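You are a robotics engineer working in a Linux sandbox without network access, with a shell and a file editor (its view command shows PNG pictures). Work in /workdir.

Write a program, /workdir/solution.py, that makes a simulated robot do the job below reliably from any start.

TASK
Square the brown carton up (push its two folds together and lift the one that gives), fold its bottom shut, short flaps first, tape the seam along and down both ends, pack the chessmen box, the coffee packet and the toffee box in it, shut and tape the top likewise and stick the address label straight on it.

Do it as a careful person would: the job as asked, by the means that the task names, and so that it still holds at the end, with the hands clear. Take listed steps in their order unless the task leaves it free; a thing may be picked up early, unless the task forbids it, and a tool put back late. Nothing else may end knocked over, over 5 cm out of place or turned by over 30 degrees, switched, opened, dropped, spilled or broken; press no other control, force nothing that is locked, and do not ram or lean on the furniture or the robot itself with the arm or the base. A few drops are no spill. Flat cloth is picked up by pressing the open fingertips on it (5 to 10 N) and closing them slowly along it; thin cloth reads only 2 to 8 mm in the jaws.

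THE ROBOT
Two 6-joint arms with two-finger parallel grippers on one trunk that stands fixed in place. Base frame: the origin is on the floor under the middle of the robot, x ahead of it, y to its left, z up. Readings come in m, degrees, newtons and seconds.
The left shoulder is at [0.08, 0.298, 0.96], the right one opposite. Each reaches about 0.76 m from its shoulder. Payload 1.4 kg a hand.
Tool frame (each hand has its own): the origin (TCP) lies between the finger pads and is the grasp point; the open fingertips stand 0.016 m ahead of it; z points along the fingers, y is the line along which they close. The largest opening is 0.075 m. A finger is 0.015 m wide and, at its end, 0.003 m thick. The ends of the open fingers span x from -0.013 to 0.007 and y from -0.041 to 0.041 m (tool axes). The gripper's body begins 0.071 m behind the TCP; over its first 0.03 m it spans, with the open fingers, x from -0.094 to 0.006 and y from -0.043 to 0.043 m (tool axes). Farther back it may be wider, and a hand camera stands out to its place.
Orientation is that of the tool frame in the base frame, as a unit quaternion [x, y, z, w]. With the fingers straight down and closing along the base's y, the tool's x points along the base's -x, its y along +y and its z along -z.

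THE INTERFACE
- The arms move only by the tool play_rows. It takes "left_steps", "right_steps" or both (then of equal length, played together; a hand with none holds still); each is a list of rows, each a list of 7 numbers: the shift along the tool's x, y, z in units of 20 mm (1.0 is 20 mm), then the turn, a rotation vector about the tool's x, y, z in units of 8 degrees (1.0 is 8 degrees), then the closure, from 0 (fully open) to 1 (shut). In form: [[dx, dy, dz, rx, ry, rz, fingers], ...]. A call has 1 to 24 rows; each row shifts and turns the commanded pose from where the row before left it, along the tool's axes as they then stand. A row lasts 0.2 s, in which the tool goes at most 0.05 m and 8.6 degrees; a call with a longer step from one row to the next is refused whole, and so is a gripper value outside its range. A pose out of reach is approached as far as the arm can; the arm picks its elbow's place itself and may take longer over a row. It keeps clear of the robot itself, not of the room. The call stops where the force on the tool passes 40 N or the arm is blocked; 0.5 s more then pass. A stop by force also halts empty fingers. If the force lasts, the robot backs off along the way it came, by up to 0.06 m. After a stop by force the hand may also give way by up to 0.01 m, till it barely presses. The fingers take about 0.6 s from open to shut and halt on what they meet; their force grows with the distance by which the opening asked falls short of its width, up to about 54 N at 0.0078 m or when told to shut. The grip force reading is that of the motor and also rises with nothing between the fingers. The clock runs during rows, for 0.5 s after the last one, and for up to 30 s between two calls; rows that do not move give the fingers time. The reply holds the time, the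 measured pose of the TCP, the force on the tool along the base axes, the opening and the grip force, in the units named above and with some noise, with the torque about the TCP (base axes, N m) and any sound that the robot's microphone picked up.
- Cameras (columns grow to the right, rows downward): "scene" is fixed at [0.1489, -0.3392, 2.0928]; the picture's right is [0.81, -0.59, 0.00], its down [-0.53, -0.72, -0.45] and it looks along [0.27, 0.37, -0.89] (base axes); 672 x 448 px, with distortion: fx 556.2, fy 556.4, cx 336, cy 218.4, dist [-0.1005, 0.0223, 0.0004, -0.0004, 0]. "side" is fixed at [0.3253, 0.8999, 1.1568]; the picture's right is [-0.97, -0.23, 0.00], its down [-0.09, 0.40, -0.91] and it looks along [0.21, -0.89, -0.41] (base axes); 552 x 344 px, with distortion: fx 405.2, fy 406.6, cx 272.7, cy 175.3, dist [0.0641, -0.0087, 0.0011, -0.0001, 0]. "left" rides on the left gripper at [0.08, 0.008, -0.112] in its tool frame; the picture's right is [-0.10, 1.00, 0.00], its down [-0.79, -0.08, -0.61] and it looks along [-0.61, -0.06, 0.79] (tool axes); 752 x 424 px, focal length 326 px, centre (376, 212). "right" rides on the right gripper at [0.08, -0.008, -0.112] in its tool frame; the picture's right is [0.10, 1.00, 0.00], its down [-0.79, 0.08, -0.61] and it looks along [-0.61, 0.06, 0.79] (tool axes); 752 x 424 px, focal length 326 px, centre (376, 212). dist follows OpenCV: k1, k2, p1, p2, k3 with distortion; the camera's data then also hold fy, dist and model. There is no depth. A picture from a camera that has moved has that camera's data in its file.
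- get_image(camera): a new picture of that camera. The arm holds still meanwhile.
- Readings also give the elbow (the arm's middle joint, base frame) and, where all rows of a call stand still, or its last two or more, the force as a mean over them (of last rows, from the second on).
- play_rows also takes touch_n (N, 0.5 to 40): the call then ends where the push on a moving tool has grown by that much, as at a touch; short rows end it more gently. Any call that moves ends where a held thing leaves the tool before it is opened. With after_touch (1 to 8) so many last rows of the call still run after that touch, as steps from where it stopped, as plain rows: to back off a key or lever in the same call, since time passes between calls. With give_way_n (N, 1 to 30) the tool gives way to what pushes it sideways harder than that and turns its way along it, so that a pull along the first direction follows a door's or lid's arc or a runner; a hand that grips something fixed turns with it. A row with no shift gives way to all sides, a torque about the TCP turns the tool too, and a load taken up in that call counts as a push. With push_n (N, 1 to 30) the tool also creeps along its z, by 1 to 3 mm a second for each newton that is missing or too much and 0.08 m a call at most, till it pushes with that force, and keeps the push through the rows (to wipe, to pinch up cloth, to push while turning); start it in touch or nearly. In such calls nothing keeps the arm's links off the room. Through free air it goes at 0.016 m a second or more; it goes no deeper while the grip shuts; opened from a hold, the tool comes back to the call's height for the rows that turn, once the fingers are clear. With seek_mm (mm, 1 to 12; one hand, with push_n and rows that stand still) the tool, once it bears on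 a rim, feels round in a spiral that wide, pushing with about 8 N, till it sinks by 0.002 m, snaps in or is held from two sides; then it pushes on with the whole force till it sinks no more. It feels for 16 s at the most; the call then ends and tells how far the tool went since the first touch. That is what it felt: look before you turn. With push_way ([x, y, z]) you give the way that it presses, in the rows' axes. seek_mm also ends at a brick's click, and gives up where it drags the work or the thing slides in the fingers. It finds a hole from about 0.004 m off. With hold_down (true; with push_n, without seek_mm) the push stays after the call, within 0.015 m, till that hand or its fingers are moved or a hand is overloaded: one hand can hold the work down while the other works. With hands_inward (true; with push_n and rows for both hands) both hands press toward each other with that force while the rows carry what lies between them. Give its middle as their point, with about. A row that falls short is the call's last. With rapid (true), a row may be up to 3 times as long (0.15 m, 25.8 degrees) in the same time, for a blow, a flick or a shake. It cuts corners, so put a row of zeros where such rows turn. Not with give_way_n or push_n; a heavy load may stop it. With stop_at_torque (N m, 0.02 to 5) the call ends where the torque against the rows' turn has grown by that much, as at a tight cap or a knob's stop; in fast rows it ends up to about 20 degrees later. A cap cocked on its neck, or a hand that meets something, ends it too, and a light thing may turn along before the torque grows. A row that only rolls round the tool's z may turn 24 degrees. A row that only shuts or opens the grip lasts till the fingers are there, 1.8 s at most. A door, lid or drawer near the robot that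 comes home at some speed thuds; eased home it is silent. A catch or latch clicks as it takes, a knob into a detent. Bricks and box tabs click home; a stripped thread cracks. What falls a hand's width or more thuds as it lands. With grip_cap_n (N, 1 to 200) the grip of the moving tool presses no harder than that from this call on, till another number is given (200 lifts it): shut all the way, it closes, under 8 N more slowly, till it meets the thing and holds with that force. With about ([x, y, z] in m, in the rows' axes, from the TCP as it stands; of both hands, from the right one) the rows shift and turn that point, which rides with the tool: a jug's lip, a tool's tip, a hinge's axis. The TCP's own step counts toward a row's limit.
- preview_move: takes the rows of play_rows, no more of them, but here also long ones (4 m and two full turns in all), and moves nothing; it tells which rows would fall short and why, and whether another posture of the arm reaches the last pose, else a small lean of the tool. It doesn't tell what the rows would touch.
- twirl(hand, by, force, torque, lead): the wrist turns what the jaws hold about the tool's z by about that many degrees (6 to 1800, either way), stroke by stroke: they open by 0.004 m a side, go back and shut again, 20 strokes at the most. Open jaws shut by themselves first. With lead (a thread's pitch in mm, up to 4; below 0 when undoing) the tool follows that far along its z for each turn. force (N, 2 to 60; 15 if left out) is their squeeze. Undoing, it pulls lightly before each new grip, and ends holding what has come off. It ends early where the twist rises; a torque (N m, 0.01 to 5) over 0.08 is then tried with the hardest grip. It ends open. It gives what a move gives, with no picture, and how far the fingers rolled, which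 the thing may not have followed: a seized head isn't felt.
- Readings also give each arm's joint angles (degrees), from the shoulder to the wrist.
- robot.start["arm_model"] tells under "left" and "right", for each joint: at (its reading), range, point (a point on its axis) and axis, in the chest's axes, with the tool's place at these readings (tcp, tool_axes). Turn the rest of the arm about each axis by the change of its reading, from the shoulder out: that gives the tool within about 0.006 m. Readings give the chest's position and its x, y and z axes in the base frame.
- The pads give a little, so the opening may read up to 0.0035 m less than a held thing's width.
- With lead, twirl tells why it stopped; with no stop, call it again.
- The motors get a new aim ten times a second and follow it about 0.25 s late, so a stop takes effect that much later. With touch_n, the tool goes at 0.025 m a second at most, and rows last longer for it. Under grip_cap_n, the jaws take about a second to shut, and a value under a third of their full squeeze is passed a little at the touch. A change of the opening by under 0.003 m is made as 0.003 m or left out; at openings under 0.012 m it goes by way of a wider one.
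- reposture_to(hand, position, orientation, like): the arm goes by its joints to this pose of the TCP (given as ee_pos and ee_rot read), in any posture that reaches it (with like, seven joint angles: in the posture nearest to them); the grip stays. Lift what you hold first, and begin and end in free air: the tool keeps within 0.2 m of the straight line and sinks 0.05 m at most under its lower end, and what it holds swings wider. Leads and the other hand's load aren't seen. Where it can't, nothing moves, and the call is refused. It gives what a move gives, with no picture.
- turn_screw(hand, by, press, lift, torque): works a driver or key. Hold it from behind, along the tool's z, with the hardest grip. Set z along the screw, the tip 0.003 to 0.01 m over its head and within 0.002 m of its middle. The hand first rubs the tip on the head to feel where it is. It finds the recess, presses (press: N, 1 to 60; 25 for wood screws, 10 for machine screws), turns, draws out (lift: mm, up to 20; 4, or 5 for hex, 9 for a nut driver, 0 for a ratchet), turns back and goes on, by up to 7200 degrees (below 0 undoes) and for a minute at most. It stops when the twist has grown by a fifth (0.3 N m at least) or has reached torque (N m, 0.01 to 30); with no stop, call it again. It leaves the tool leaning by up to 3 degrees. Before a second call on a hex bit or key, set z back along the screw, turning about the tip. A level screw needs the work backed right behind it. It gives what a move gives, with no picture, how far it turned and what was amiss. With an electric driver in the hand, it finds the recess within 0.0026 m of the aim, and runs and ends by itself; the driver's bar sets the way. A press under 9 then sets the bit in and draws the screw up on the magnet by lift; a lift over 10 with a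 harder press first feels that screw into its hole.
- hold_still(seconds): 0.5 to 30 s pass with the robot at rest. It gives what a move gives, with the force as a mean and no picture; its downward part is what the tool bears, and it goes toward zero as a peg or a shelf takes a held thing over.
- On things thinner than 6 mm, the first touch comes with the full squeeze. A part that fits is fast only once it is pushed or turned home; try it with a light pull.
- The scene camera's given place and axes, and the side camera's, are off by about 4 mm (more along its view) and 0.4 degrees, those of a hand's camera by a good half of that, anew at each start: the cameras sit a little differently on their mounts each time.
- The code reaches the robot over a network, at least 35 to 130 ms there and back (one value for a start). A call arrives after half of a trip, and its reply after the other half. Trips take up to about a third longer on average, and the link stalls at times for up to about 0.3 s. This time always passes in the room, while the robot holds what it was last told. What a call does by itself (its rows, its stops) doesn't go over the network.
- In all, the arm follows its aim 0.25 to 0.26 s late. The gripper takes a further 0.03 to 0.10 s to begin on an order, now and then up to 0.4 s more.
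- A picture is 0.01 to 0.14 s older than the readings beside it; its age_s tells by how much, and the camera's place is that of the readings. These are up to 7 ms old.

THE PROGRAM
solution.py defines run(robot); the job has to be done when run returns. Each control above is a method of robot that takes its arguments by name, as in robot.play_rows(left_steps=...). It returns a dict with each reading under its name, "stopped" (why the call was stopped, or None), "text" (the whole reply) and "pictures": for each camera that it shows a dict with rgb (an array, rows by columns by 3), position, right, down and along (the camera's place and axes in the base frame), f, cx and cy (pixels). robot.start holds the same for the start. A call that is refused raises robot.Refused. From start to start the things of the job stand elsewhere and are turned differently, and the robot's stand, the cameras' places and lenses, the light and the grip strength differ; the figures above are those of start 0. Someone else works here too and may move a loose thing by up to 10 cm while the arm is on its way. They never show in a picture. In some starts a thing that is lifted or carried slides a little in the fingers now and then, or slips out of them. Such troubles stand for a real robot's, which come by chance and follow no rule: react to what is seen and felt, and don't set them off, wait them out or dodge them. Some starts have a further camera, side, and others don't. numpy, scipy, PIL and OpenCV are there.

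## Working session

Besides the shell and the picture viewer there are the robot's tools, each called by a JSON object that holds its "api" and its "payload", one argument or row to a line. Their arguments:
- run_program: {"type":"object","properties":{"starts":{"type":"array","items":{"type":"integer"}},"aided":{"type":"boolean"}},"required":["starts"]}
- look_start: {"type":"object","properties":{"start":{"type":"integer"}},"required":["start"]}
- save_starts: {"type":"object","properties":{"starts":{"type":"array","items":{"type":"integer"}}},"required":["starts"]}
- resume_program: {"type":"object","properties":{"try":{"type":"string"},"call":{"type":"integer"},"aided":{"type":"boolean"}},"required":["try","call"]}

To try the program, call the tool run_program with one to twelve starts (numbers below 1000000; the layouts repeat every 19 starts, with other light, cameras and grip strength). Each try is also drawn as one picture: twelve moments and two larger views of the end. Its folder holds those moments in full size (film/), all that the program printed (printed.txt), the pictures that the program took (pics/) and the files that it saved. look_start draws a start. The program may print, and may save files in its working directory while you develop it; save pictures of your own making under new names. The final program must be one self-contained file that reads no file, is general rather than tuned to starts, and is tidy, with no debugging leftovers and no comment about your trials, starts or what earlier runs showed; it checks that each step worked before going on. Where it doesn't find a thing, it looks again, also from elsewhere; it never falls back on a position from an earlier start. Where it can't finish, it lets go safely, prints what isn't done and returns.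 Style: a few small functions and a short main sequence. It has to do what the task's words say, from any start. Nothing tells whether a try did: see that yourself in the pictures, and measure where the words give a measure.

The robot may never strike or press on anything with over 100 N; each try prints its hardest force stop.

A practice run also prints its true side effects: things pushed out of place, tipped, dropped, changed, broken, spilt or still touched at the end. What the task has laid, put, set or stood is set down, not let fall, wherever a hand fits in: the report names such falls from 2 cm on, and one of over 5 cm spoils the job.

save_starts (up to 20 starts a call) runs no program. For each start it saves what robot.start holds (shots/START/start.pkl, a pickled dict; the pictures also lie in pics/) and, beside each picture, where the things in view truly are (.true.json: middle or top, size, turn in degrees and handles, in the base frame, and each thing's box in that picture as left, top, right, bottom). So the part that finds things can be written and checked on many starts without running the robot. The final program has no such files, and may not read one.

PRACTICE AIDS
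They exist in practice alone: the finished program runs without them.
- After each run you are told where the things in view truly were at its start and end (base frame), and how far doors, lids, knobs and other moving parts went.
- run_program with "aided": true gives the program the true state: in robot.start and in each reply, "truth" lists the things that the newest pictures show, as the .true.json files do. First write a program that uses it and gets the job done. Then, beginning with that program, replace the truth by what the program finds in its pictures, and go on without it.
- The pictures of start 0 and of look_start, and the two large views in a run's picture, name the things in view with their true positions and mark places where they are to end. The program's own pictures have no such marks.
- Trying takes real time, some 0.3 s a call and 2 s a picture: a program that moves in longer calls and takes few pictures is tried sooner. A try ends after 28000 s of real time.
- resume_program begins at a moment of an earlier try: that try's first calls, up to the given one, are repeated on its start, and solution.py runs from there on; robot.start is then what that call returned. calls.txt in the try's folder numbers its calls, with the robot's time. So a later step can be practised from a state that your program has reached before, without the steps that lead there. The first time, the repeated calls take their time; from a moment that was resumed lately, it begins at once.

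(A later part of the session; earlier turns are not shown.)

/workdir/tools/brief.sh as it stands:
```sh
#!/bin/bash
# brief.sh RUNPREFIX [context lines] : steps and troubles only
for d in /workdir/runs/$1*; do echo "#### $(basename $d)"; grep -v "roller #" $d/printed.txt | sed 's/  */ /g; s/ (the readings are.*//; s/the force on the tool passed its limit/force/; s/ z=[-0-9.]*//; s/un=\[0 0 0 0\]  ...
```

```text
truly, at the start (base frame, m): brown carton middle [0.311, 0.161, 0.742], turned -43.0 degrees; chessmen box middle [0.506, -0.302, 0.761], turned -9.0 degrees; brown carton inside top [0.28, 0.129, 0.818], turned -43.0 degrees; coffee packet middle [0.605, -0.117, 0.76], turned -26.0 degrees; toffee box middle [0.466, -0.136, 0.757], turned -14.0 degrees; address label middle [0.257, -0.204, 0.815], turned -85.0 degrees; brown carton left wall middle [0.285, 0.185, 0.748], turned to 2.0 degrees (shut 90.0, open 0.0); brown carton left bottom flap middle [0.227, 0.123, 0.748], turned to 0.0 degrees (shut 90.0, open 0.0); brown carton front bottom flap middle [0.25, 0.096, 0.742], turned to 0.0 degrees (shut 90.0, open 0.0); brown carton left top flap middle [0.343, 0.247, 0.748], turned to 0.0 degrees (shut 90.0, open 0.0); brown carton front top flap middle [0.372, 0.226, 0.742], turned to 0.0 degrees (shut 90.0, open 0.0); brown carton back wall middle [0.42, 0.058, 0.751], turned to 178.0 degrees (shut 90.0, open 0.0); brown carton back bottom flap middle [0.359, -0.006, 0.751], turned to 0.0 degrees (shut 90.0, open 0.0); brown carton back top flap middle [0.481, 0.123, 0.751], turned to 0.0 degrees (shut 90.0, open 0.0); brown carton right wall middle [0.445, 0.034, 0.744], turned to 2.0 degrees (shut 90.0, open 0.0); brown carton right bottom flap middle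 [0.387, -0.028, 0.744], turned to -0.0 degrees (shut 90.0, open 0.0)
truly, at the end (base frame, m): brown carton middle [0.46, 0.061, 0.792], turned -133.0 degrees; address label middle [0.266, -0.198, 0.815], turned -92.0 degrees; brown carton back top flap middle [0.37, 0.134, 0.843], turned to 90.3 degrees (shut 90.0, open 0.0); label feeder middle [0.292, -0.199, 0.777], turned -92.0 degrees; brown carton left top flap middle [0.452, 0.164, 0.835], turned to 96.5 degrees (shut 90.0, open 0.0); brown carton back wall middle [0.342, 0.16, 0.792], turned to 92.5 degrees (shut 90.0, open 0.0); brown carton left wall middle [0.477, 0.193, 0.792], turned to 87.5 degrees (shut 90.0, open 0.0); brown carton front top flap middle [0.431, 0.087, 0.843], turned to 90.3 degrees (shut 90.0, open 0.0); brown carton right top flap middle [0.35, 0.057, 0.839], turned to 90.0 degrees (shut 90.0, open 0.0); red tape gun middle [0.414, 0.564, 0.769], turned -31.0 degrees; brown carton right wall middle [0.325, 0.028, 0.792], turned to 87.5 degrees (shut 90.0, open 0.0)
truly, parts that move: brown carton left wall turns from 90 (shut) to 0 (open) degrees: 2 at the start, 2 to 135 on the way, 87.5 at the end; brown carton left bottom flap turns from 90 (shut) to 0 (open) degrees: 0 at the start, -0.1 to 149.8 on the way, 89.7 at the end; brown carton front bottom flap turns from 90 (shut) to 0 (open) degrees: 0 at the start, -0.2 to 90.4 on the way, 90.1 at the end; brown carton left top flap turns from 90 (shut) to 0 (open) degrees: 0 at the start, -0.5 to 159.5 on the way, 96.5 at the end; brown carton front top flap turns from 90 (shut) to 0 (open) degrees: 0 at the start, -10.6 to 90.4 on the way, 90.3 at the end; brown carton back wall turns from 90 (shut) to 0 (open) degrees: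 178 at the start, 45 to 178 on the way, 92.5 at the end; brown carton back bottom flap turns from 90 (shut) to 0 (open) degrees: 0 at the start, -11.2 to 90.4 on the way, 90 at the end; brown carton back top flap turns from 90 (shut) to 0 (open) degrees: 0 at the start, -1 to 90.4 on the way, 90.3 at the end

start 84: the program ran to its end; ended at 1148 s after 684 calls; force stops 0; side effects: none; picture: runs/085_start84/film.png
truly, at the start (base frame, m): brown carton middle [0.545, 0.235, 0.742], turned -107.0 degrees; chessmen box middle [0.688, -0.228, 0.761], turned 63.0 degrees; brown carton inside top [0.502, 0.248, 0.818], turned -107.0 degrees; coffee packet middle [0.536, -0.287, 0.76], turned -176.0 degrees; toffee box middle [0.671, 0.064, 0.757], turned 94.0 degrees; address label middle [0.444, -0.13, 0.815], turned -82.0 degrees; brown carton back bottom flap middle [0.415, 0.118, 0.751], turned to 0.0 degrees (shut 90.0, open 0.0); brown carton right bottom flap middle [0.408, 0.083, 0.744], turned to -0.0 degrees (shut 90.0, open 0.0); brown carton front bottom flap middle [0.46, 0.261, 0.742], turned to 0.0 degrees (shut 90.0, open 0.0); brown carton back wall middle [0.5, 0.092, 0.751], turned to 178.0 degrees (shut 90.0, open 0.0); brown carton left bottom flap middle [0.474, 0.294, 0.748], turned to 0.0 degrees (shut 90.0, open 0.0); brown carton right wall middle [0.489, 0.058, 0.744], turned to 2.0 degrees (shut 90.0, open 0.0); brown carton left wall middle [0.555, 0.268, 0.748], turned to 2.0 degrees (shut 90.0, open 0.0); brown carton back top flap middle [0.585, 0.065, 0.751], turned to 0.0 degrees (shut 90.0, open 0.0); brown carton front top flap middle [0.629, 0.208, 0.742], turned to 0.0 degrees (shut 90.0, open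 0.0); brown carton left top flap middle [0.636, 0.243, 0.748], turned to 0.0 degrees (shut 90.0, open 0.0)
truly, at the end (base frame, m): brown carton middle [0.471, 0.059, 0.792], turned -133.0 degrees; address label middle [0.428, 0.092, 0.845], turned -42.0 degrees; brown carton back top flap middle [0.385, 0.137, 0.843], turned to 90.3 degrees (shut 90.0, open 0.0); brown carton back wall middle [0.357, 0.162, 0.792], turned to 90.4 degrees (shut 90.0, open 0.0); brown carton left top flap middle [0.464, 0.165, 0.838], turned to 92.2 degrees (shut 90.0, open 0.0); brown carton left wall middle [0.489, 0.193, 0.792], turned to 89.6 degrees (shut 90.0, open 0.0); label feeder middle [0.47, -0.126, 0.777], turned -82.0 degrees; brown carton front top flap middle [0.443, 0.085, 0.843], turned to 90.3 degrees (shut 90.0, open 0.0); red tape gun middle [0.481, 0.483, 0.769], turned 8.0 degrees; brown carton right top flap middle [0.364, 0.057, 0.839], turned to 90.0 degrees (shut 90.0, open 0.0); brown carton right wall middle [0.338, 0.028, 0.792], turned to 89.6 degrees (shut 90.0, open 0.0)
truly, parts that move: brown carton back bottom flap turns from 90 (shut) to 0 (open) degrees: 0 at the start, -11.7 to 90.3 on the way, 90 at the end; brown carton right bottom flap turns from 90 (shut) to 0 (open) degrees: -0 at the start, -0 to 99.7 on the way, 89.7 at the end; brown carton front bottom flap turns from 90 (shut) to 0 (open) degrees: 0 at the start, 0 to 90.4 on the way, 90.2 at the end; brown carton back wall turns from 90 (shut) to 0 (open) degrees: 178 at the start, 45 to 178 on the way, 90.4 at the end; brown carton left bottom flap turns from 90 (shut) to 0 (open) degrees: 0 at the start, 0 to 148.3 on the way, 89.7 at the end; brown carton right wall turns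 from 90 (shut) to 0 (open) degrees: 2 at the start, 2 to 135 on the way, 89.6 at the end; brown carton left wall turns from 90 (shut) to 0 (open) degrees: 2 at the start, 2 to 135 on the way, 89.6 at the end; brown carton back top flap turns from 90 (shut) to 0 (open) degrees: 0 at the start, -4.7 to 90.4 on the way, 90.3 at the end

start 86: the program ran to its end; ended at 1338 s after 796 calls; force stops 0; side effects: none; picture: runs/085_start86/film.png
truly, at the start (base frame, m): brown carton middle [0.387, 0.3, 0.742], turned -86.0 degrees; chessmen box middle [0.609, 0.174, 0.761], turned -97.0 degrees; brown carton inside top [0.343, 0.297, 0.818], turned -86.0 degrees; coffee packet middle [0.342, -0.224, 0.76], turned 165.0 degrees; toffee box middle [0.606, -0.026, 0.757], turned -44.0 degrees; address label middle [0.446, -0.039, 0.815], turned -87.0 degrees; brown carton left wall middle [0.384, 0.335, 0.748], turned to 2.0 degrees (shut 90.0, open 0.0); brown carton left bottom flap middle [0.3, 0.329, 0.748], turned to 0.0 degrees (shut 90.0, open 0.0); brown carton front bottom flap middle [0.298, 0.294, 0.742], turned to 0.0 degrees (shut 90.0, open 0.0); brown carton left top flap middle [0.469, 0.342, 0.748], turned to 0.0 degrees (shut 90.0, open 0.0); brown carton front top flap middle [0.476, 0.307, 0.742], turned to 0.0 degrees (shut 90.0, open 0.0); brown carton back wall middle [0.398, 0.151, 0.751], turned to 178.0 degrees (shut 90.0, open 0.0); brown carton back bottom flap middle [0.31, 0.144, 0.751], turned to 0.0 degrees (shut 90.0, open 0.0); brown carton right wall middle [0.401, 0.115, 0.744], turned to 2.0 degrees (shut 90.0, open 0.0); brown carton back top flap middle [0.487, 0.157, 0.751], turned to 0.0 degrees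 (shut 90.0, open 0.0); red tape gun middle [0.544, 0.538, 0.769], turned -5.0 degrees
truly, at the end (base frame, m): brown carton middle [0.457, 0.101, 0.792], turned -135.0 degrees; address label middle [0.418, 0.133, 0.845], turned -46.0 degrees; brown carton back top flap middle [0.37, 0.178, 0.843], turned to 90.3 degrees (shut 90.0, open 0.0); brown carton left top flap middle [0.453, 0.204, 0.839], turned to 90.7 degrees (shut 90.0, open 0.0); brown carton back wall middle [0.343, 0.205, 0.792], turned to 92.6 degrees (shut 90.0, open 0.0); brown carton left wall middle [0.479, 0.232, 0.792], turned to 87.4 degrees (shut 90.0, open 0.0); brown carton front top flap middle [0.43, 0.128, 0.843], turned to 90.3 degrees (shut 90.0, open 0.0); brown carton right top flap middle [0.347, 0.102, 0.839], turned to 90.0 degrees (shut 90.0, open 0.0); brown carton back bottom flap middle [0.37, 0.178, 0.742], turned to 90.0 degrees (shut 90.0, open 0.0); brown carton right wall middle [0.321, 0.073, 0.792], turned to 87.4 degrees (shut 90.0, open 0.0); label feeder middle [0.472, -0.037, 0.777], turned -87.0 degrees; red tape gun middle [0.542, 0.536, 0.769], turned -5.0 degrees
truly, parts that move: brown carton left wall turns from 90 (shut) to 0 (open) degrees: 2 at the start, 2 to 135 on the way, 87.4 at the end; brown carton left bottom flap turns from 90 (shut) to 0 (open) degrees: 0 at the start, -0.2 to 152.4 on the way, 89.7 at the end; brown carton front bottom flap turns from 90 (shut) to 0 (open) degrees: 0 at the start, -1.2 to 90.4 on the way, 90 at the end; brown carton left top flap turns from 90 (shut) to 0 (open) degrees: 0 at the start, 0 to 150 on the way, 90.7 at the end; brown carton front top flap turns from 90 (shut) to 0 (open) degrees: 0 at the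 start, -10.3 to 90.3 on the way, 90.3 at the end; brown carton back wall turns from 90 (shut) to 0 (open) degrees: 178 at the start, 45 to 178 on the way, 92.6 at the end; brown carton back bottom flap turns from 90 (shut) to 0 (open) degrees: 0 at the start, -11.2 to 90.4 on the way, 90 at the end; brown carton right wall turns from 90 (shut) to 0 (open) degrees: 2 at the start, 2 to 135 on the way, 87.4 at the end

start 88: the program ran to its end; ended at 1057 s after 645 calls; force stops 0; side effects: parcel back top is still touched; parcel front top is still touched; parcel gun is still touched; picture: runs/085_start88/film.png
truly, at the start (base frame, m): brown carton middle [0.475, 0.29, 0.742], turned -90.0 degrees; chessmen box middle [0.583, -0.146, 0.761], turned -99.0 degrees; brown carton inside top [0.43, 0.29, 0.818], turned -90.0 degrees; coffee packet middle [0.706, -0.194, 0.76], turned 79.0 degrees; toffee box middle [0.708, -0.083, 0.757], turned -9.0 degrees; address label middle [0.405, -0.155, 0.815], turned -90.0 degrees; brown carton back bottom flap middle [0.386, 0.14, 0.751], turned to 0.0 degrees (shut 90.0, open 0.0); brown carton right bottom flap middle [0.39, 0.105, 0.744], turned to -0.0 degrees (shut 90.0, open 0.0); brown carton front bottom flap middle [0.386, 0.29, 0.742], turned to 0.0 degrees (shut 90.0, open 0.0); brown carton left bottom flap middle [0.39, 0.325, 0.748], turned to 0.0 degrees (shut 90.0, open 0.0); brown carton back wall middle [0.475, 0.14, 0.751], turned to 178.0 degrees (shut 90.0, open 0.0); brown carton right wall middle [0.475, 0.105, 0.744], turned to 2.0 degrees (shut 90.0, open 0.0); brown carton left wall middle [0.475, 0.325, 0.748], turned to 2.0 degrees (shut 90.0, open 0.0); label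 feeder middle [0.431, -0.155, 0.777], turned -90.0 degrees; brown carton back top flap middle [0.564, 0.14, 0.751], turned to 0.0 degrees (shut 90.0, open 0.0); brown carton right top flap middle [0.56, 0.105, 0.744], turned to -0.0 degrees (shut 90.0, open 0.0)
truly, at the end (base frame, m): brown carton middle [0.46, 0.064, 0.792], turned -133.0 degrees; address label middle [0.405, -0.155, 0.815], turned -90.0 degrees; brown carton front top flap middle [0.432, 0.09, 0.843], turned to 90.3 degrees (shut 90.0, open 0.0); brown carton left top flap middle [0.453, 0.167, 0.838], turned to 91.7 degrees (shut 90.0, open 0.0); brown carton back top flap middle [0.372, 0.139, 0.843], turned to 90.3 degrees (shut 90.0, open 0.0); red tape gun middle [0.194, -0.046, 1.046], turned -152.0 degrees; brown carton right top flap middle [0.35, 0.062, 0.839], turned to 90.0 degrees (shut 90.0, open 0.0); brown carton left wall middle [0.478, 0.196, 0.792], turned to 87.7 degrees (shut 90.0, open 0.0); brown carton back wall middle [0.344, 0.165, 0.792], turned to 92.3 degrees (shut 90.0, open 0.0); label feeder middle [0.431, -0.155, 0.777], turned -90.0 degrees; leaflet middle [0.859, 0.215, 0.873], turned -90.0 degrees
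truly, parts that move: brown carton back bottom flap turns from 90 (shut) to 0 (open) degrees: 0 at the start, -11.5 to 90.3 on the way, 90.1 at the end; brown carton right bottom flap turns from 90 (shut) to 0 (open) degrees: -0 at the start, -0 to 100.3 on the way, 89.7 at the end; brown carton front bottom flap turns from 90 (shut) to 0 (open) degrees: 0 at the start, 0 to 90.4 on the way, 90 at the end; brown carton left bottom flap turns from 90 (shut) to 0 (open) degrees: 0 at the start, -0.3 to 151.6 on the way, 89.7 at the end; brown carton back wall turns from 90 (shut) to 0 (open) degrees: 178 at the start, 45 to 178 on the way, 92.3 at the end; brown carton right wall turns from 90 (shut) to 0 (open) degrees: 2 at the start, 2 to 135 on the way, 87.7 at the end; brown carton left wall turns from 90 (shut) to 0 (open) degrees: 2 at the start, 2 to 135 on the way, 87.7 at the end; brown carton back top flap turns from 90 (shut) to 0 (open) degrees: 0 at the start, -3.6 to 90.4 on the way, 90.3 at the end

start 89: the program ran to its end; ended at 1341 s after 860 calls; force stops 0; side effects: none; picture: runs/085_start89/film.png
truly, at the start (base frame, m): brown carton middle [0.458, 0.29, 0.742], turned -99.0 degrees; chessmen box middle [0.437, -0.001, 0.761], turned 173.0 degrees; brown carton inside top [0.414, 0.297, 0.818], turned -99.0 degrees; coffee packet middle [0.569, -0.125, 0.76], turned 24.0 degrees; toffee box middle [0.449, -0.171, 0.757], turned 67.0 degrees; address label middle [0.256, -0.09, 0.815], turned -79.0 degrees; brown carton front bottom flap middle [0.37, 0.304, 0.742], turned to 0.0 degrees (shut 90.0, open 0.0); brown carton back bottom flap middle [0.346, 0.156, 0.751], turned to 0.0 degrees (shut 90.0,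 open 0.0); brown carton left bottom flap middle [0.38, 0.338, 0.748], turned to 0.0 degrees (shut 90.0, open 0.0); brown carton right bottom flap middle [0.345, 0.12, 0.744], turned to -0.0 degrees (shut 90.0, open 0.0); brown carton back wall middle [0.434, 0.142, 0.751], turned to 178.0 degrees (shut 90.0, open 0.0); brown carton left wall middle [0.464, 0.324, 0.748], turned to 2.0 degrees (shut 90.0, open 0.0); brown carton front top flap middle [0.546, 0.275, 0.742], turned to 0.0 degrees (shut 90.0, open 0.0); brown carton left top flap middle [0.548, 0.311, 0.748], turned to 0.0 degrees (shut 90.0, open 0.0); brown carton back top flap middle [0.522, 0.127, 0.751], turned to 0.0 degrees (shut 90.0, open 0.0); label feeder middle [0.281, -0.085, 0.777], turned -79.0 degrees
truly, at the end (base frame, m): brown carton middle [0.48, 0.107, 0.792], turned -134.0 degrees; address label middle [0.256, -0.09, 0.815], turned -79.0 degrees; brown carton back top flap middle [0.392, 0.182, 0.843], turned to 90.3 degrees (shut 90.0, open 0.0); brown carton back wall middle [0.365, 0.208, 0.792], turned to 92.6 degrees (shut 90.0, open 0.0); brown carton left top flap middle [0.474, 0.21, 0.839], turned to 90.3 degrees (shut 90.0, open 0.0); brown carton right top flap middle [0.371, 0.105, 0.839], turned to 90.0 degrees (shut 90.0, open 0.0); brown carton front top flap middle [0.453, 0.133, 0.843], turned to 90.3 degrees (shut 90.0, open 0.0); brown carton left wall middle [0.5, 0.239, 0.792], turned to 87.4 degrees (shut 90.0, open 0.0); label feeder middle [0.281, -0.085, 0.777], turned -79.0 degrees; red tape gun middle [0.305, 0.59, 0.769], turned -9.0 degrees; brown carton right wall middle [0.345, 0.077, 0.792], turned to 87.4 degrees (shut 90.0, open 0.0)
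truly, parts that move: brown carton front bottom flap turns from 90 (shut) to 0 (open) degrees: 0 at the start, 0 to 90.3 on the way, 90.1 at the end; brown carton back bottom flap turns from 90 (shut) to 0 (open) degrees: 0 at the start, -11.2 to 90.3 on the way, 90 at the end; brown carton left bottom flap turns from 90 (shut) to 0 (open) degrees: 0 at the start, 0 to 148.9 on the way, 89.7 at the end; brown carton right bottom flap turns from 90 (shut) to 0 (open) degrees: -0 at the start, -0 to 100.5 on the way, 90 at the end; brown carton back wall turns from 90 (shut) to 0 (open) degrees: 178 at the start, 45 to 178 on the way, 92.6 at the end; brown carton left wall turns from 90 (shut) to 0 (open) degrees: 2 at the start, 2 to 135 on the way, 87.4 at the end; brown carton front top flap turns from 90 (shut) to 0 (open) degrees: 0 at the start, -10.1 to 90.3 on the way, 90.3 at the end; brown carton left top flap turns from 90 (shut) to 0 (open) degrees: 0 at the start, 0 to 148.8 on the way, 90.3 at the end

start 93: the program ran to its end; ended at 483 s after 255 calls; force stops 0; side effects: parcel back bottom is still touched; parcel front bottom is still touched; parcel gun is still touched; picture: runs/085_start93/film.png
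truly, at the start (base frame, m): brown carton middle [0.382, 0.293, 0.742], turned -80.0 degrees; chessmen box middle [0.572, -0.091, 0.761], turned 110.0 degrees; brown carton inside top [0.338, 0.285, 0.818], turned -80.0 degrees; coffee packet middle [0.538, -0.286, 0.76], turned -136.0 degrees; toffee box middle [0.618, 0.232, 0.757], turned 152.0 degrees; address label middle [0.374, -0.084, 0.815], turned -121.0 degrees; brown carton front bottom flap middle [0.295, 0.277, 0.742], turned to 0.0 degrees (shut 90.0, open 0.0); brown carton left bottom flap middle [0.292, 0.312, 0.748], turned to 0.0 degrees (shut 90.0, open 0.0); brown carton back bottom flap middle [0.321, 0.13, 0.751], turned to 0.0 degrees (shut 90.0, open 0.0); brown carton left wall middle [0.376, 0.328, 0.748], turned to 2.0 degrees (shut 90.0, open 0.0); brown carton back wall middle [0.409, 0.145, 0.751], turned to 178.0 degrees (shut 90.0, open 0.0); brown carton front top flap middle [0.469, 0.309, 0.742], turned to 0.0 degrees (shut 90.0, open 0.0); brown carton left top flap middle [0.459, 0.343, 0.748], turned to 0.0 degrees (shut 90.0, open 0.0); brown carton back top flap middle [0.496, 0.161, 0.751], turned to 0.0 degrees (shut 90.0, open 0.0); brown carton right top flap middle [0.498, 0.126, 0.744], turned to -0.0 degrees (shut 90.0, open 0.0); label feeder middle [0.396, -0.097, 0.777], turned -121.0 degrees
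truly, at the end (base frame, m): brown carton middle [0.359, 0.197, 0.866], turned -133.0 degrees; chessmen box middle [0.572, -0.091, 0.761], turned 110.0 degrees; brown carton inside top [0.415, 0.144, 0.911], turned -133.0 degrees; coffee packet middle [0.538, -0.286, 0.76], turned -136.0 degrees; toffee box middle [0.603, 0.358, 0.757], turned 150.0 degrees; address label middle [0.374, -0.084, 0.815], turned -121.0 degrees; brown carton back bottom flap middle [0.444, 0.118, 0.917], turned to 90.3 degrees (shut 90.0, open 0.0); brown carton left bottom flap middle [0.466, 0.198, 0.912], turned to 91.1 degrees (shut 90.0, open 0.0); brown carton front bottom flap middle [0.387, 0.171, 0.917], turned to 90.3 degrees (shut 90.0, open 0.0); red tape gun middle [0.311, 0.019, 1.017], turned -141.0 degrees; brown carton back wall middle [0.472, 0.092, 0.866], turned to 90.0 degrees (shut 90.0, open 0.0); brown carton right bottom flap middle [0.365, 0.091, 0.913], turned to 90.0 degrees (shut 90.0, open 0.0); brown carton left wall middle [0.492, 0.226, 0.866], turned to 90.0 degrees (shut 90.0, open 0.0); brown carton left top flap middle [0.491, 0.225, 0.781], turned to 1.2 degrees (shut 90.0, open 0.0); brown carton front top flap middle [0.362, 0.194, 0.778], turned to 5.3 degrees (shut 90.0, open 0.0); label feeder middle [0.396, -0.097, 0.777], turned -121.0 degrees
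truly, parts that move: brown carton front bottom flap turns from 90 (shut) to 0 (open) degrees: 0 at the start, -1.1 to 90.7 on the way, 90.3 at the end; brown carton left bottom flap turns from 90 (shut) to 0 (open) degrees: 0 at the start, 0 to 150.9 on the way, 91.1 at the end; brown carton back bottom flap turns from 90 (shut) to 0 (open) degrees: 0 at the start, -10.8 to 90.3 on the way, 90.3 at the end; brown carton left wall turns from 90 (shut) to 0 (open) degrees: 2 at the start, 2 to 135 on the way, 90 at the end; brown carton back wall turns from 90 (shut) to 0 (open) degrees: 178 at the start, 45 to 178 on the way, 90 at the end; brown carton front top flap turns from 90 (shut) to 0 (open) degrees: 0 at the start, 0 to 8.9 on the way, 5.3 at the end; brown carton left top flap turns from 90 (shut) to 0 (open) degrees: 0 at the start, 0 to 3.7 on the way, 1.2 at the end; brown carton back top flap turns from 90 (shut) to 0 (open) degrees: 0 at the start, -3.2 to 3.7 on the way, 0 at the end
```

```bash
cd /workdir && ls; wc -l src/*
```

```text
__pycache__
exp
old
pics
runs
shots
solution.py
src
start0
tools
v
   302 src/10_motion.py
   205 src/15_room.py
   170 src/20_vision.py
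    72 src/22_carton.py
    32 src/25_gun.py
   184 src/27_look.py
   100 src/30_hand.py
   126 src/35_square.py
   132 src/40_handle.py
   131 src/45_fold.py
   122 src/50_tape.py
   136 src/55_goods.py
   181 src/60_label.py
    56 src/70_places.py
    75 src/80_main.py
   169 src/90_debug.py
  2193 total
```

```bash
cd /workdir && tools/brief.sh 085 1 20 | cut -c1-220
```

```text
#### 085_start66
 down #455 [0.391 0.243 0.793] yaw=48.2 a=93 ov=[0 1 1 0] | l [ 0 1 16] 0d F=[-2 3 28] o=55.3 
Trouble: the coffee packet isn't down in the carton
 at pack/stow/require #455 [55.3, 74.9] snap
 sight (1.0, -0.5)
 hangs 0.52 [ 1.2 1.6 4.4 -0.2 4.7 -0. 2.7]
 see #719 label met=0.87/0 [0.397 0.151 0.848] yaw=15 err=[2 2 3] 0.6
 label off [0.011 3.175]
== 13 put the tape gun back #719 t=1195 cpu=77
#### 085_start68
 gun in hand [ 4. 0.1 1.2 0. -5. 0.2] 0.95
Trouble: a pose is out of reach
 at step/tape/tape_far_end/lead_roller/move/play/order/order/require #258 [21.8, 75.0] rip, rip, riprip, ripriprip
 down #573 [0.431 0.241 0.793] yaw=43.8 a=92 ov=[-2 1 1 0] | l [ 0 -2 18] 2d F=[ 0 3 26] o=55.4 
Trouble: the coffee packet isn't down in the carton
 at pack/stow/require #573 [55.4, 74.8] snap
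 sight (1.0, -0.3)
 hangs 0.71 [ 6.3 -0.2 -2.6 0. -0.3 -0.1 -0.6]
 see #819 label met=0.99/0 [0.475 0.09 0.848] yaw=43 err=[3 2 3] 0.3
 label off [0.003 0.603]
== 13 put the tape gun back #819 t=1436 cpu=83
#### 085_start71
 down #449 [0.388 0.258 0.793] yaw=48.3 a=93 ov=[0 1 1 0] | l [-3 -1 16] 1d F=[ 0 3 28] o=55.4 
Trouble: the coffee packet isn't down in the carton
 at pack/stow/require #449 [55.4, 75.0] snap
 down #486 [0.388 0.258 0.793] yaw=48.3 a=93 ov=[-1 1 1 0] | l [-2 0 15] 1d F=[ 0 3 29] o=55.4 
Trouble: the coffee packet isn't down in the carton
 at pack/stow/require #486 [55.4, 75.0] snap
 see #769 carton met=0.83/5 [0.436 0.131 0.794] yaw=22.6 a=92 ov=[90 90 90 90] err=[-2 -2 2] 1.2 a-1
Trouble: the carton doesn't slide
 at address/ready_label #773 [75.0, 74.5] ripsnap
 sight (1.0, -0.5)
 hangs 0.09 [ 0. 0.1 0.3 -0. 0.2 0. -0. ]
Trouble: the label isn't in the fingers
 at address/lay_label/seen_pinch/require #847 [30.0, 74.8] ripsnap
 sight (1.0, -0.5)
 hangs 0.08 [ 0. 0.1 0.4 -0. 0.5 -0. -0. ]
Trouble: the label isn't in the fingers
 at address/lay_label/seen_pinch/require #888 [30.0, 74.8] ripsnap
 sight (1.0, -0.5)
 hangs 0.08 [ 0.1 0.2 0.7 -0. 1.1 -0. -0. ]
Trouble: the label isn't in the fingers
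== 12 stick the label on #678 t=1168 cpu=84
#### 085_start76
 down #416 [0.382 0.249 0.793] yaw=48.7 a=92 ov=[-8 1 1 0] | l [-3 -5 16] 3d F=[-5 6 34] o=62.7 
Trouble: the coffee packet isn't down in the carton
 at pack/stow/require #416 [62.7, 74.9] snap
 travel left lacks 0.015
Trouble: stopped in row 1 (left hand): the held thing left the tool; the commanded pose is now the measured one
 at free_hands/put/travel/swing/play #418 [25.4, 74.9] snap
 see #452 coffee met=0.16/3 [0.412 0.696 0.76 ] yaw=92 err=[ 5 490 -6] 44.3 tilt 3
Trouble: the coffee packet isn't found
 at review/find/require #452 [74.9, 74.9] snap
 see #477 coffee met=0.17/3 [0.411 0.696 0.76 ] yaw=92 err=[ 4 490 -6] 44.1 tilt 3
Trouble: the coffee packet isn't found
 at review/find/require #477 [74.9, 74.9] snap
 see #502 coffee met=0.15/3 [0.412 0.697 0.76 ] yaw=92 err=[ 5 491 -6] 44.4 tilt 3
Trouble: the coffee packet isn't found
 at review/find/require #502 [74.9, 74.9] snap
 see #527 coffee met=0.23/3 [0.412 0.696 0.76 ] yaw=92 err=[ 5 490 -6] 44.0 tilt 3
Trouble: the coffee packet isn't found
 at review/find/require #527 [74.9, 74.9] snap
Not done: pack the coffee packet; pack the toffee box; shut and tape the top; stick the label on; put the tape gun back
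 see #552 coffee met=0.21/3 [0.411 0.696 0.76 ] yaw=92 err=[ 4 490 -6] 44.1 tilt 3
== 9 pack the coffee packet #368 t=658 cpu=50
#### 085_start80
 see #698 carton met=0.75/5 [0.456 0.13 0.794] yaw=20.8 a=91 ov=[90 90 90 90] err=[-2 -2 2] 0.3 a-2
Trouble: the carton doesn't slide
 at address/ready_label #702 [75.0, 74.8] snap
 sight (1.0, -0.5)
 hangs 0.52 [ 2.6 1.9 4.9 -0.2 12.8 0. -2.9]
 see #744 label met=0.88/0 [0.438 0.165 0.848] yaw=24 err=[-4 3 3] 0.2
 label off [0.015 4.161]
== 13 put the tape gun back #744 t=1229 cpu=81
#### 085_start81
 down #454 [0.379 0.263 0.793] yaw=45.0 a=92 ov=[-6 1 1 0] | l [-3 -4 16] 2d F=[ 0 5 32] o=63.6 
Trouble: the coffee packet isn't down in the carton
 at pack/stow/require #454 [63.6, 75.0] snap
 down #489 [0.379 0.263 0.793] yaw=45.0 a=92 ov=[-5 1 1 0] | l [-4 -5 15] 2d F=[-2 7 36] o=63.6 
Trouble: the coffee packet isn't down in the carton
 at pack/stow/require #489 [63.6, 75.0] snap
 travel left lacks 0.015
Trouble: stopped in row 3 (left hand): force at 48 N
 at free_hands/put/move/play #493 [55.4, 75.0] snap
Trouble: stopped in row 3 (left hand): force at 48 N
 at free_hands/put/move/play #498 [55.4, 75.0] snap
Trouble: stopped in row 3 (left hand): force at 48 N
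 at free_hands/put/move/play #503 [55.4, 75.0] snap
Trouble: stopped in row 3 (left hand): force at 44 N
 at free_hands/put/move/play #508 [55.4, 75.0] snap
Not done: pack the coffee packet; pack the toffee box; shut and tape the top; stick the label on; put the tape gun back
Trouble: stopped in row 3 (left hand): force at 46 N
 at free_hands/put/move/play #513 [55.4, 75.0] snap
Trouble: stopped in row 3 (left hand): force at 45 N
 at free_hands/put/move/play #518 [55.4, 75.0] snap
== 9 pack the coffee packet #406 t=733 cpu=62
#### 085_start83
 down #437 [0.38 0.246 0.793] yaw=49.4 a=92 ov=[1 1 1 0] | l [-3 1 15] 1d F=[ 0 4 29] o=55.7 
Trouble: the coffee packet isn't down in the carton
 at pack/stow/require #437 [55.7, 74.6] snap
 down #474 [0.38 0.246 0.793] yaw=49.2 a=92 ov=[-4 0 1 0] | l [ 0 -4 15] 3d F=[ 2 2 27] o=55.4 
Trouble: the coffee packet isn't down in the carton
 at pack/stow/require #474 [55.4, 74.6] snap
 inside
Trouble: there is no room to stick the label on
 at address/ready_label/require #714 [74.9, 74.9] snap
 see #719 carton met=0.95/1 [0.4 0.115 0.794] yaw=48.1 a=91 ov=[90 90 90 90] err=[-1 5 3] 0.7 a-1
Trouble: there is no room to stick the label on
 at address/ready_label/require #719 [74.9, 74.9] snap
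 see #724 carton met=0.96/1 [0.4 0.115 0.794] yaw=48.1 a=91 ov=[90 90 90 90] err=[-1 5 3] 0.7 a-1
Trouble: there is no room to stick the label on
 at address/ready_label/require #724 [74.9, 74.9] snap
 see #729 carton met=0.96/1 [0.4 0.115 0.794] yaw=48.1 a=91 ov=[90 90 90 90] err=[-1 5 3] 0.6 a-1
Trouble: there is no room to stick the label on
 at address/ready_label/require #729 [74.9, 74.9] snap
 see #734 carton met=0.96/1 [0.4 0.115 0.794] yaw=48.0 a=91 ov=[90 90 90 90] err=[-1 5 3] 0.6 a-1
Trouble: there is no room to stick the label on
== 12 stick the label on #683 t=1187 cpu=79
#### 085_start84
 down #419 [0.389 0.248 0.793] yaw=49.5 a=90 ov=[1 1 1 0] | l [-9 -3 15] 1d F=[ 2 4 31] o=56.4 
Trouble: the coffee packet isn't down in the carton
 at pack/stow/require #419 [56.4, 75.0] snap
 sight (1.0, -0.4)
 hangs 0.92 [-0.3 0.1 -0.6 0.1 -0.8 -0.1 -0.6]
 see #661 label met=1.01/0 [0.427 0.094 0.848] yaw=48 err=[-1 2 3] -0.2
 label off [0.003 0.311]
== 13 put the tape gun back #661 t=1126 cpu=66
#### 085_start86
 gripped #112 | l [1 0 2] 0d F=[-4 2 1] o=49.3 
Trouble: stopped in row 2 (left hand): the held thing left the tool; the commanded pose is now the measured one
 at step/make_room/shift/pick/move/play #113 [17.0, 75.0] 
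 down #482 [0.38 0.284 0.793] yaw=45.2 a=93 ov=[0 1 1 0] | l [-4 -2 13] 1d F=[ 2 4 32] o=56.4 
Trouble: the coffee packet isn't down in the carton
 at pack/stow/require #482 [56.4, 75.0] snap
 inside ches [-17 23 -24] y1 t2
Trouble: the coffee packet has moved
 at pack/stow/pick/confirm/require #508 [75.0, 75.0] snap
 down #540 [0.381 0.282 0.793] yaw=46.1 a=93 ov=[0 1 1 0] | l [-4 -4 13] 2d F=[-1 5 32] o=55.5 
Trouble: the coffee packet isn't down in the carton
 at pack/stow/require #540 [55.5, 75.0] snap
 sight (1.0, -0.4)
 hangs 0.7 [ 3.1 -0.1 0.5 0. 0.1 -0. -1.2]
 see #773 label met=0.88/0 [0.415 0.135 0.848] yaw=45 err=[-3 2 3] 1.4
 label off [0.001 0.242]
== 13 put the tape gun back #773 t=1318 cpu=99
#### 085_start88
 see #177 carton met=0.86/1 [0.397 0.109 0.866] yaw=48.9 a=89 ov=[0 0 0 1] err=[-5 0 -1] 1.2 a-2
Trouble: a pose is out of reach
 at step/make_room/shift/pick/move/play/order/order/require #182 [74.7, 74.6] 
 see #431 coffee met=0.48/3 [0.48 0.119 0.76 ] yaw=-135 err=[ 3 -5 0] -12.9
Trouble: the coffee packet has moved
 at pack/stow/pick/confirm/require #431 [74.7, 74.7] snap
 down #463 [0.383 0.25 0.793] yaw=49.4 a=92 ov=[1 1 1 0] | l [-4 0 14] 1d F=[ 0 4 29] o=55.4 
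Trouble: the coffee packet isn't down in the carton
 at pack/stow/require #463 [55.4, 74.7] snap
 gripped #633 | l [-3 1 3] 0d F=[1 0 2] o=21.8 | r [ -4 -5 -14] 2d F=[-1 0 19] o=75.0 
Trouble: left hand out of reach, approached as far as the arm can: row 18 (row 18: the arm would meet the other arm; short by 0.008 m and 1.0 degrees)
 at step/tape/travel/swing/play #636 [21.8, 75.0] snap
Trouble: left hand out of reach, approached as far as the arm can: row 1 (row 1: the arm would meet the other arm; short by 0.018 m and 4.0 degrees)
 at free_hands/move/play #637 [21.8, 75.0] snap
Trouble: left hand out of reach, approached as far as the arm can: row 1 (row 1: the arm would meet the other arm; short by 0.018 m and 4.0 degrees)
 at free_hands/move/play #638 [21.8, 75.0] snap
Trouble: left hand out of reach, approached as far as the arm can: row 1 (row 1: the arm would meet the other arm; short by 0.018 m and 4.0 degrees)
 at free_hands/move/play #639 [21.8, 75.0] snap
Trouble: left hand out of reach, approached as far as the arm can: row 1 (row 1: the arm would meet the other arm; short by 0.019 m and 4.0 degrees)
 at free_hands/move/play #640 [21.8, 75.0] snap
== 11 shut and tape the top #556 t=906 cpu=65
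#### 085_start89
 see #132 carton met=1.02/5 [0.373 0.28 0.746] yaw=-73.2 a=2 ov=[0 0 0 0] err=[-1 2 0] -0.1 a-0
Trouble: there is no room to square the carton
 at step/slide_flat/squaring_place/require #136 [74.6, 75.0] 
 gripped #291 | l [0 0 0] 0d F=[ 0 -1 2] o=21.9 | r [ -1 -1 -14] 2d F=[-2 -1 20] o=75.0 
Trouble: stopped in row 5 (left hand): the held thing left the tool; the commanded pose is now the measured one
 at step/tape/travel/swing/play #293 [0.0, 75.0] 
 down #547 [0.4 0.286 0.793] yaw=48.3 a=93 ov=[0 1 0 0] | l [-5 -4 15] 2d F=[ 1 3 30] o=56.3 
Trouble: the coffee packet isn't down in the carton
 at pack/stow/require #547 [56.3, 75.0] snap
 down #584 [0.4 0.286 0.793] yaw=48.3 a=93 ov=[1 1 0 0] | l [-3 -2 15] 1d F=[ 2 3 29] o=55.3 
Trouble: the coffee packet isn't down in the carton
 at pack/stow/require #584 [55.3, 75.0] snap
push feeder right (1.0, 0.3)
Trouble: right hand out of reach, approached as far as the arm can: row 8 (row 8: the arm would meet the robot's body; short by 0.004 m and 1.0 degrees)
 at address/ready_label/push_feeder/travel/swing/play #782 [75.0, 0.0] snap
push feeder right (1.0, 0.3)
Trouble: right hand out of reach, approached as far as the arm can: row 8 (row 8: the arm would meet the robot's body; short by 0.004 m and 1.0 degrees)
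 at address/ready_label/push_feeder/travel/swing/play #795 [75.0, 0.0] snap
push feeder right (1.0, 0.3)
Trouble: right hand out of reach, approached as far as the arm can: row 8 (row 8: the arm would meet the robot's body; short by 0.006 m and 1.0 degrees)
== 12 stick the label on #776 t=1272 cpu=94
#### 085_start93
 gun in hand [-0.3 0.4 0. 0.3 -0.5 0.5] 0.95
Trouble: left hand out of reach, approached as far as the arm can: row 1 (row 1: the arm would meet the other arm; short by 0.004 m and 0.0 degrees)
 at step/tape/tape_near_end/lead_roller/move/play #244 [22.0, 75.0] rip
Trouble: left hand out of reach, approached as far as the arm can: row 1 (row 1: the arm would meet the other arm; short by 0.018 m and 4.0 degrees)
 at free_hands/move/play #245 [22.0, 75.0] rip
Trouble: left hand out of reach, approached as far as the arm can: row 1 (row 1: the arm would meet the other arm; short by 0.018 m and 4.0 degrees)
 at free_hands/move/play #246 [22.0, 75.0] rip
Trouble: left hand out of reach, approached as far as the arm can: row 1 (row 1: the arm would meet the other arm; short by 0.018 m and 4.0 degrees)
 at free_hands/move/play #247 [22.0, 75.0] rip
Trouble: left hand out of reach, approached as far as the arm can: row 1 (row 1: the arm would meet the other arm; short by 0.018 m and 4.0 degrees)
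 at free_hands/move/play #248 [22.0, 75.0] rip
Trouble: left hand out of reach, approached as far as the arm can: row 1 (row 1: the arm would meet the other arm; short by 0.018 m and 4.0 degrees)
 at free_hands/move/play #249 [22.0, 75.0] rip
Not done: shut and tape the bottom; lay the carton on its side; stand it on its bottom; pack the chessmen box; pack the coffee packet; pack the toffee box; shut and tape 
Trouble: left hand out of reach, approached as far as the arm can: row 1 (row 1: the arm would meet the other arm; short by 0.018 m and 4.0 degrees)
 at free_hands/move/play #250 [22.0, 75.0] rip
Trouble: left hand out of reach, approached as far as the arm can: row 1 (row 1: the arm would meet the other arm; short by 0.018 m and 4.0 degrees)
 at free_hands/move/play #251 [22.0, 75.0] rip
Trouble: left hand out of reach, approached as far as the arm can: row 1 (row 1: the arm would meet the other arm; short by 0.018 m and 4.0 degrees)
 at free_hands/move/play #252 [22.0, 75.0] rip
== 5 shut and tape the bottom #177 t=344 cpu=36
```

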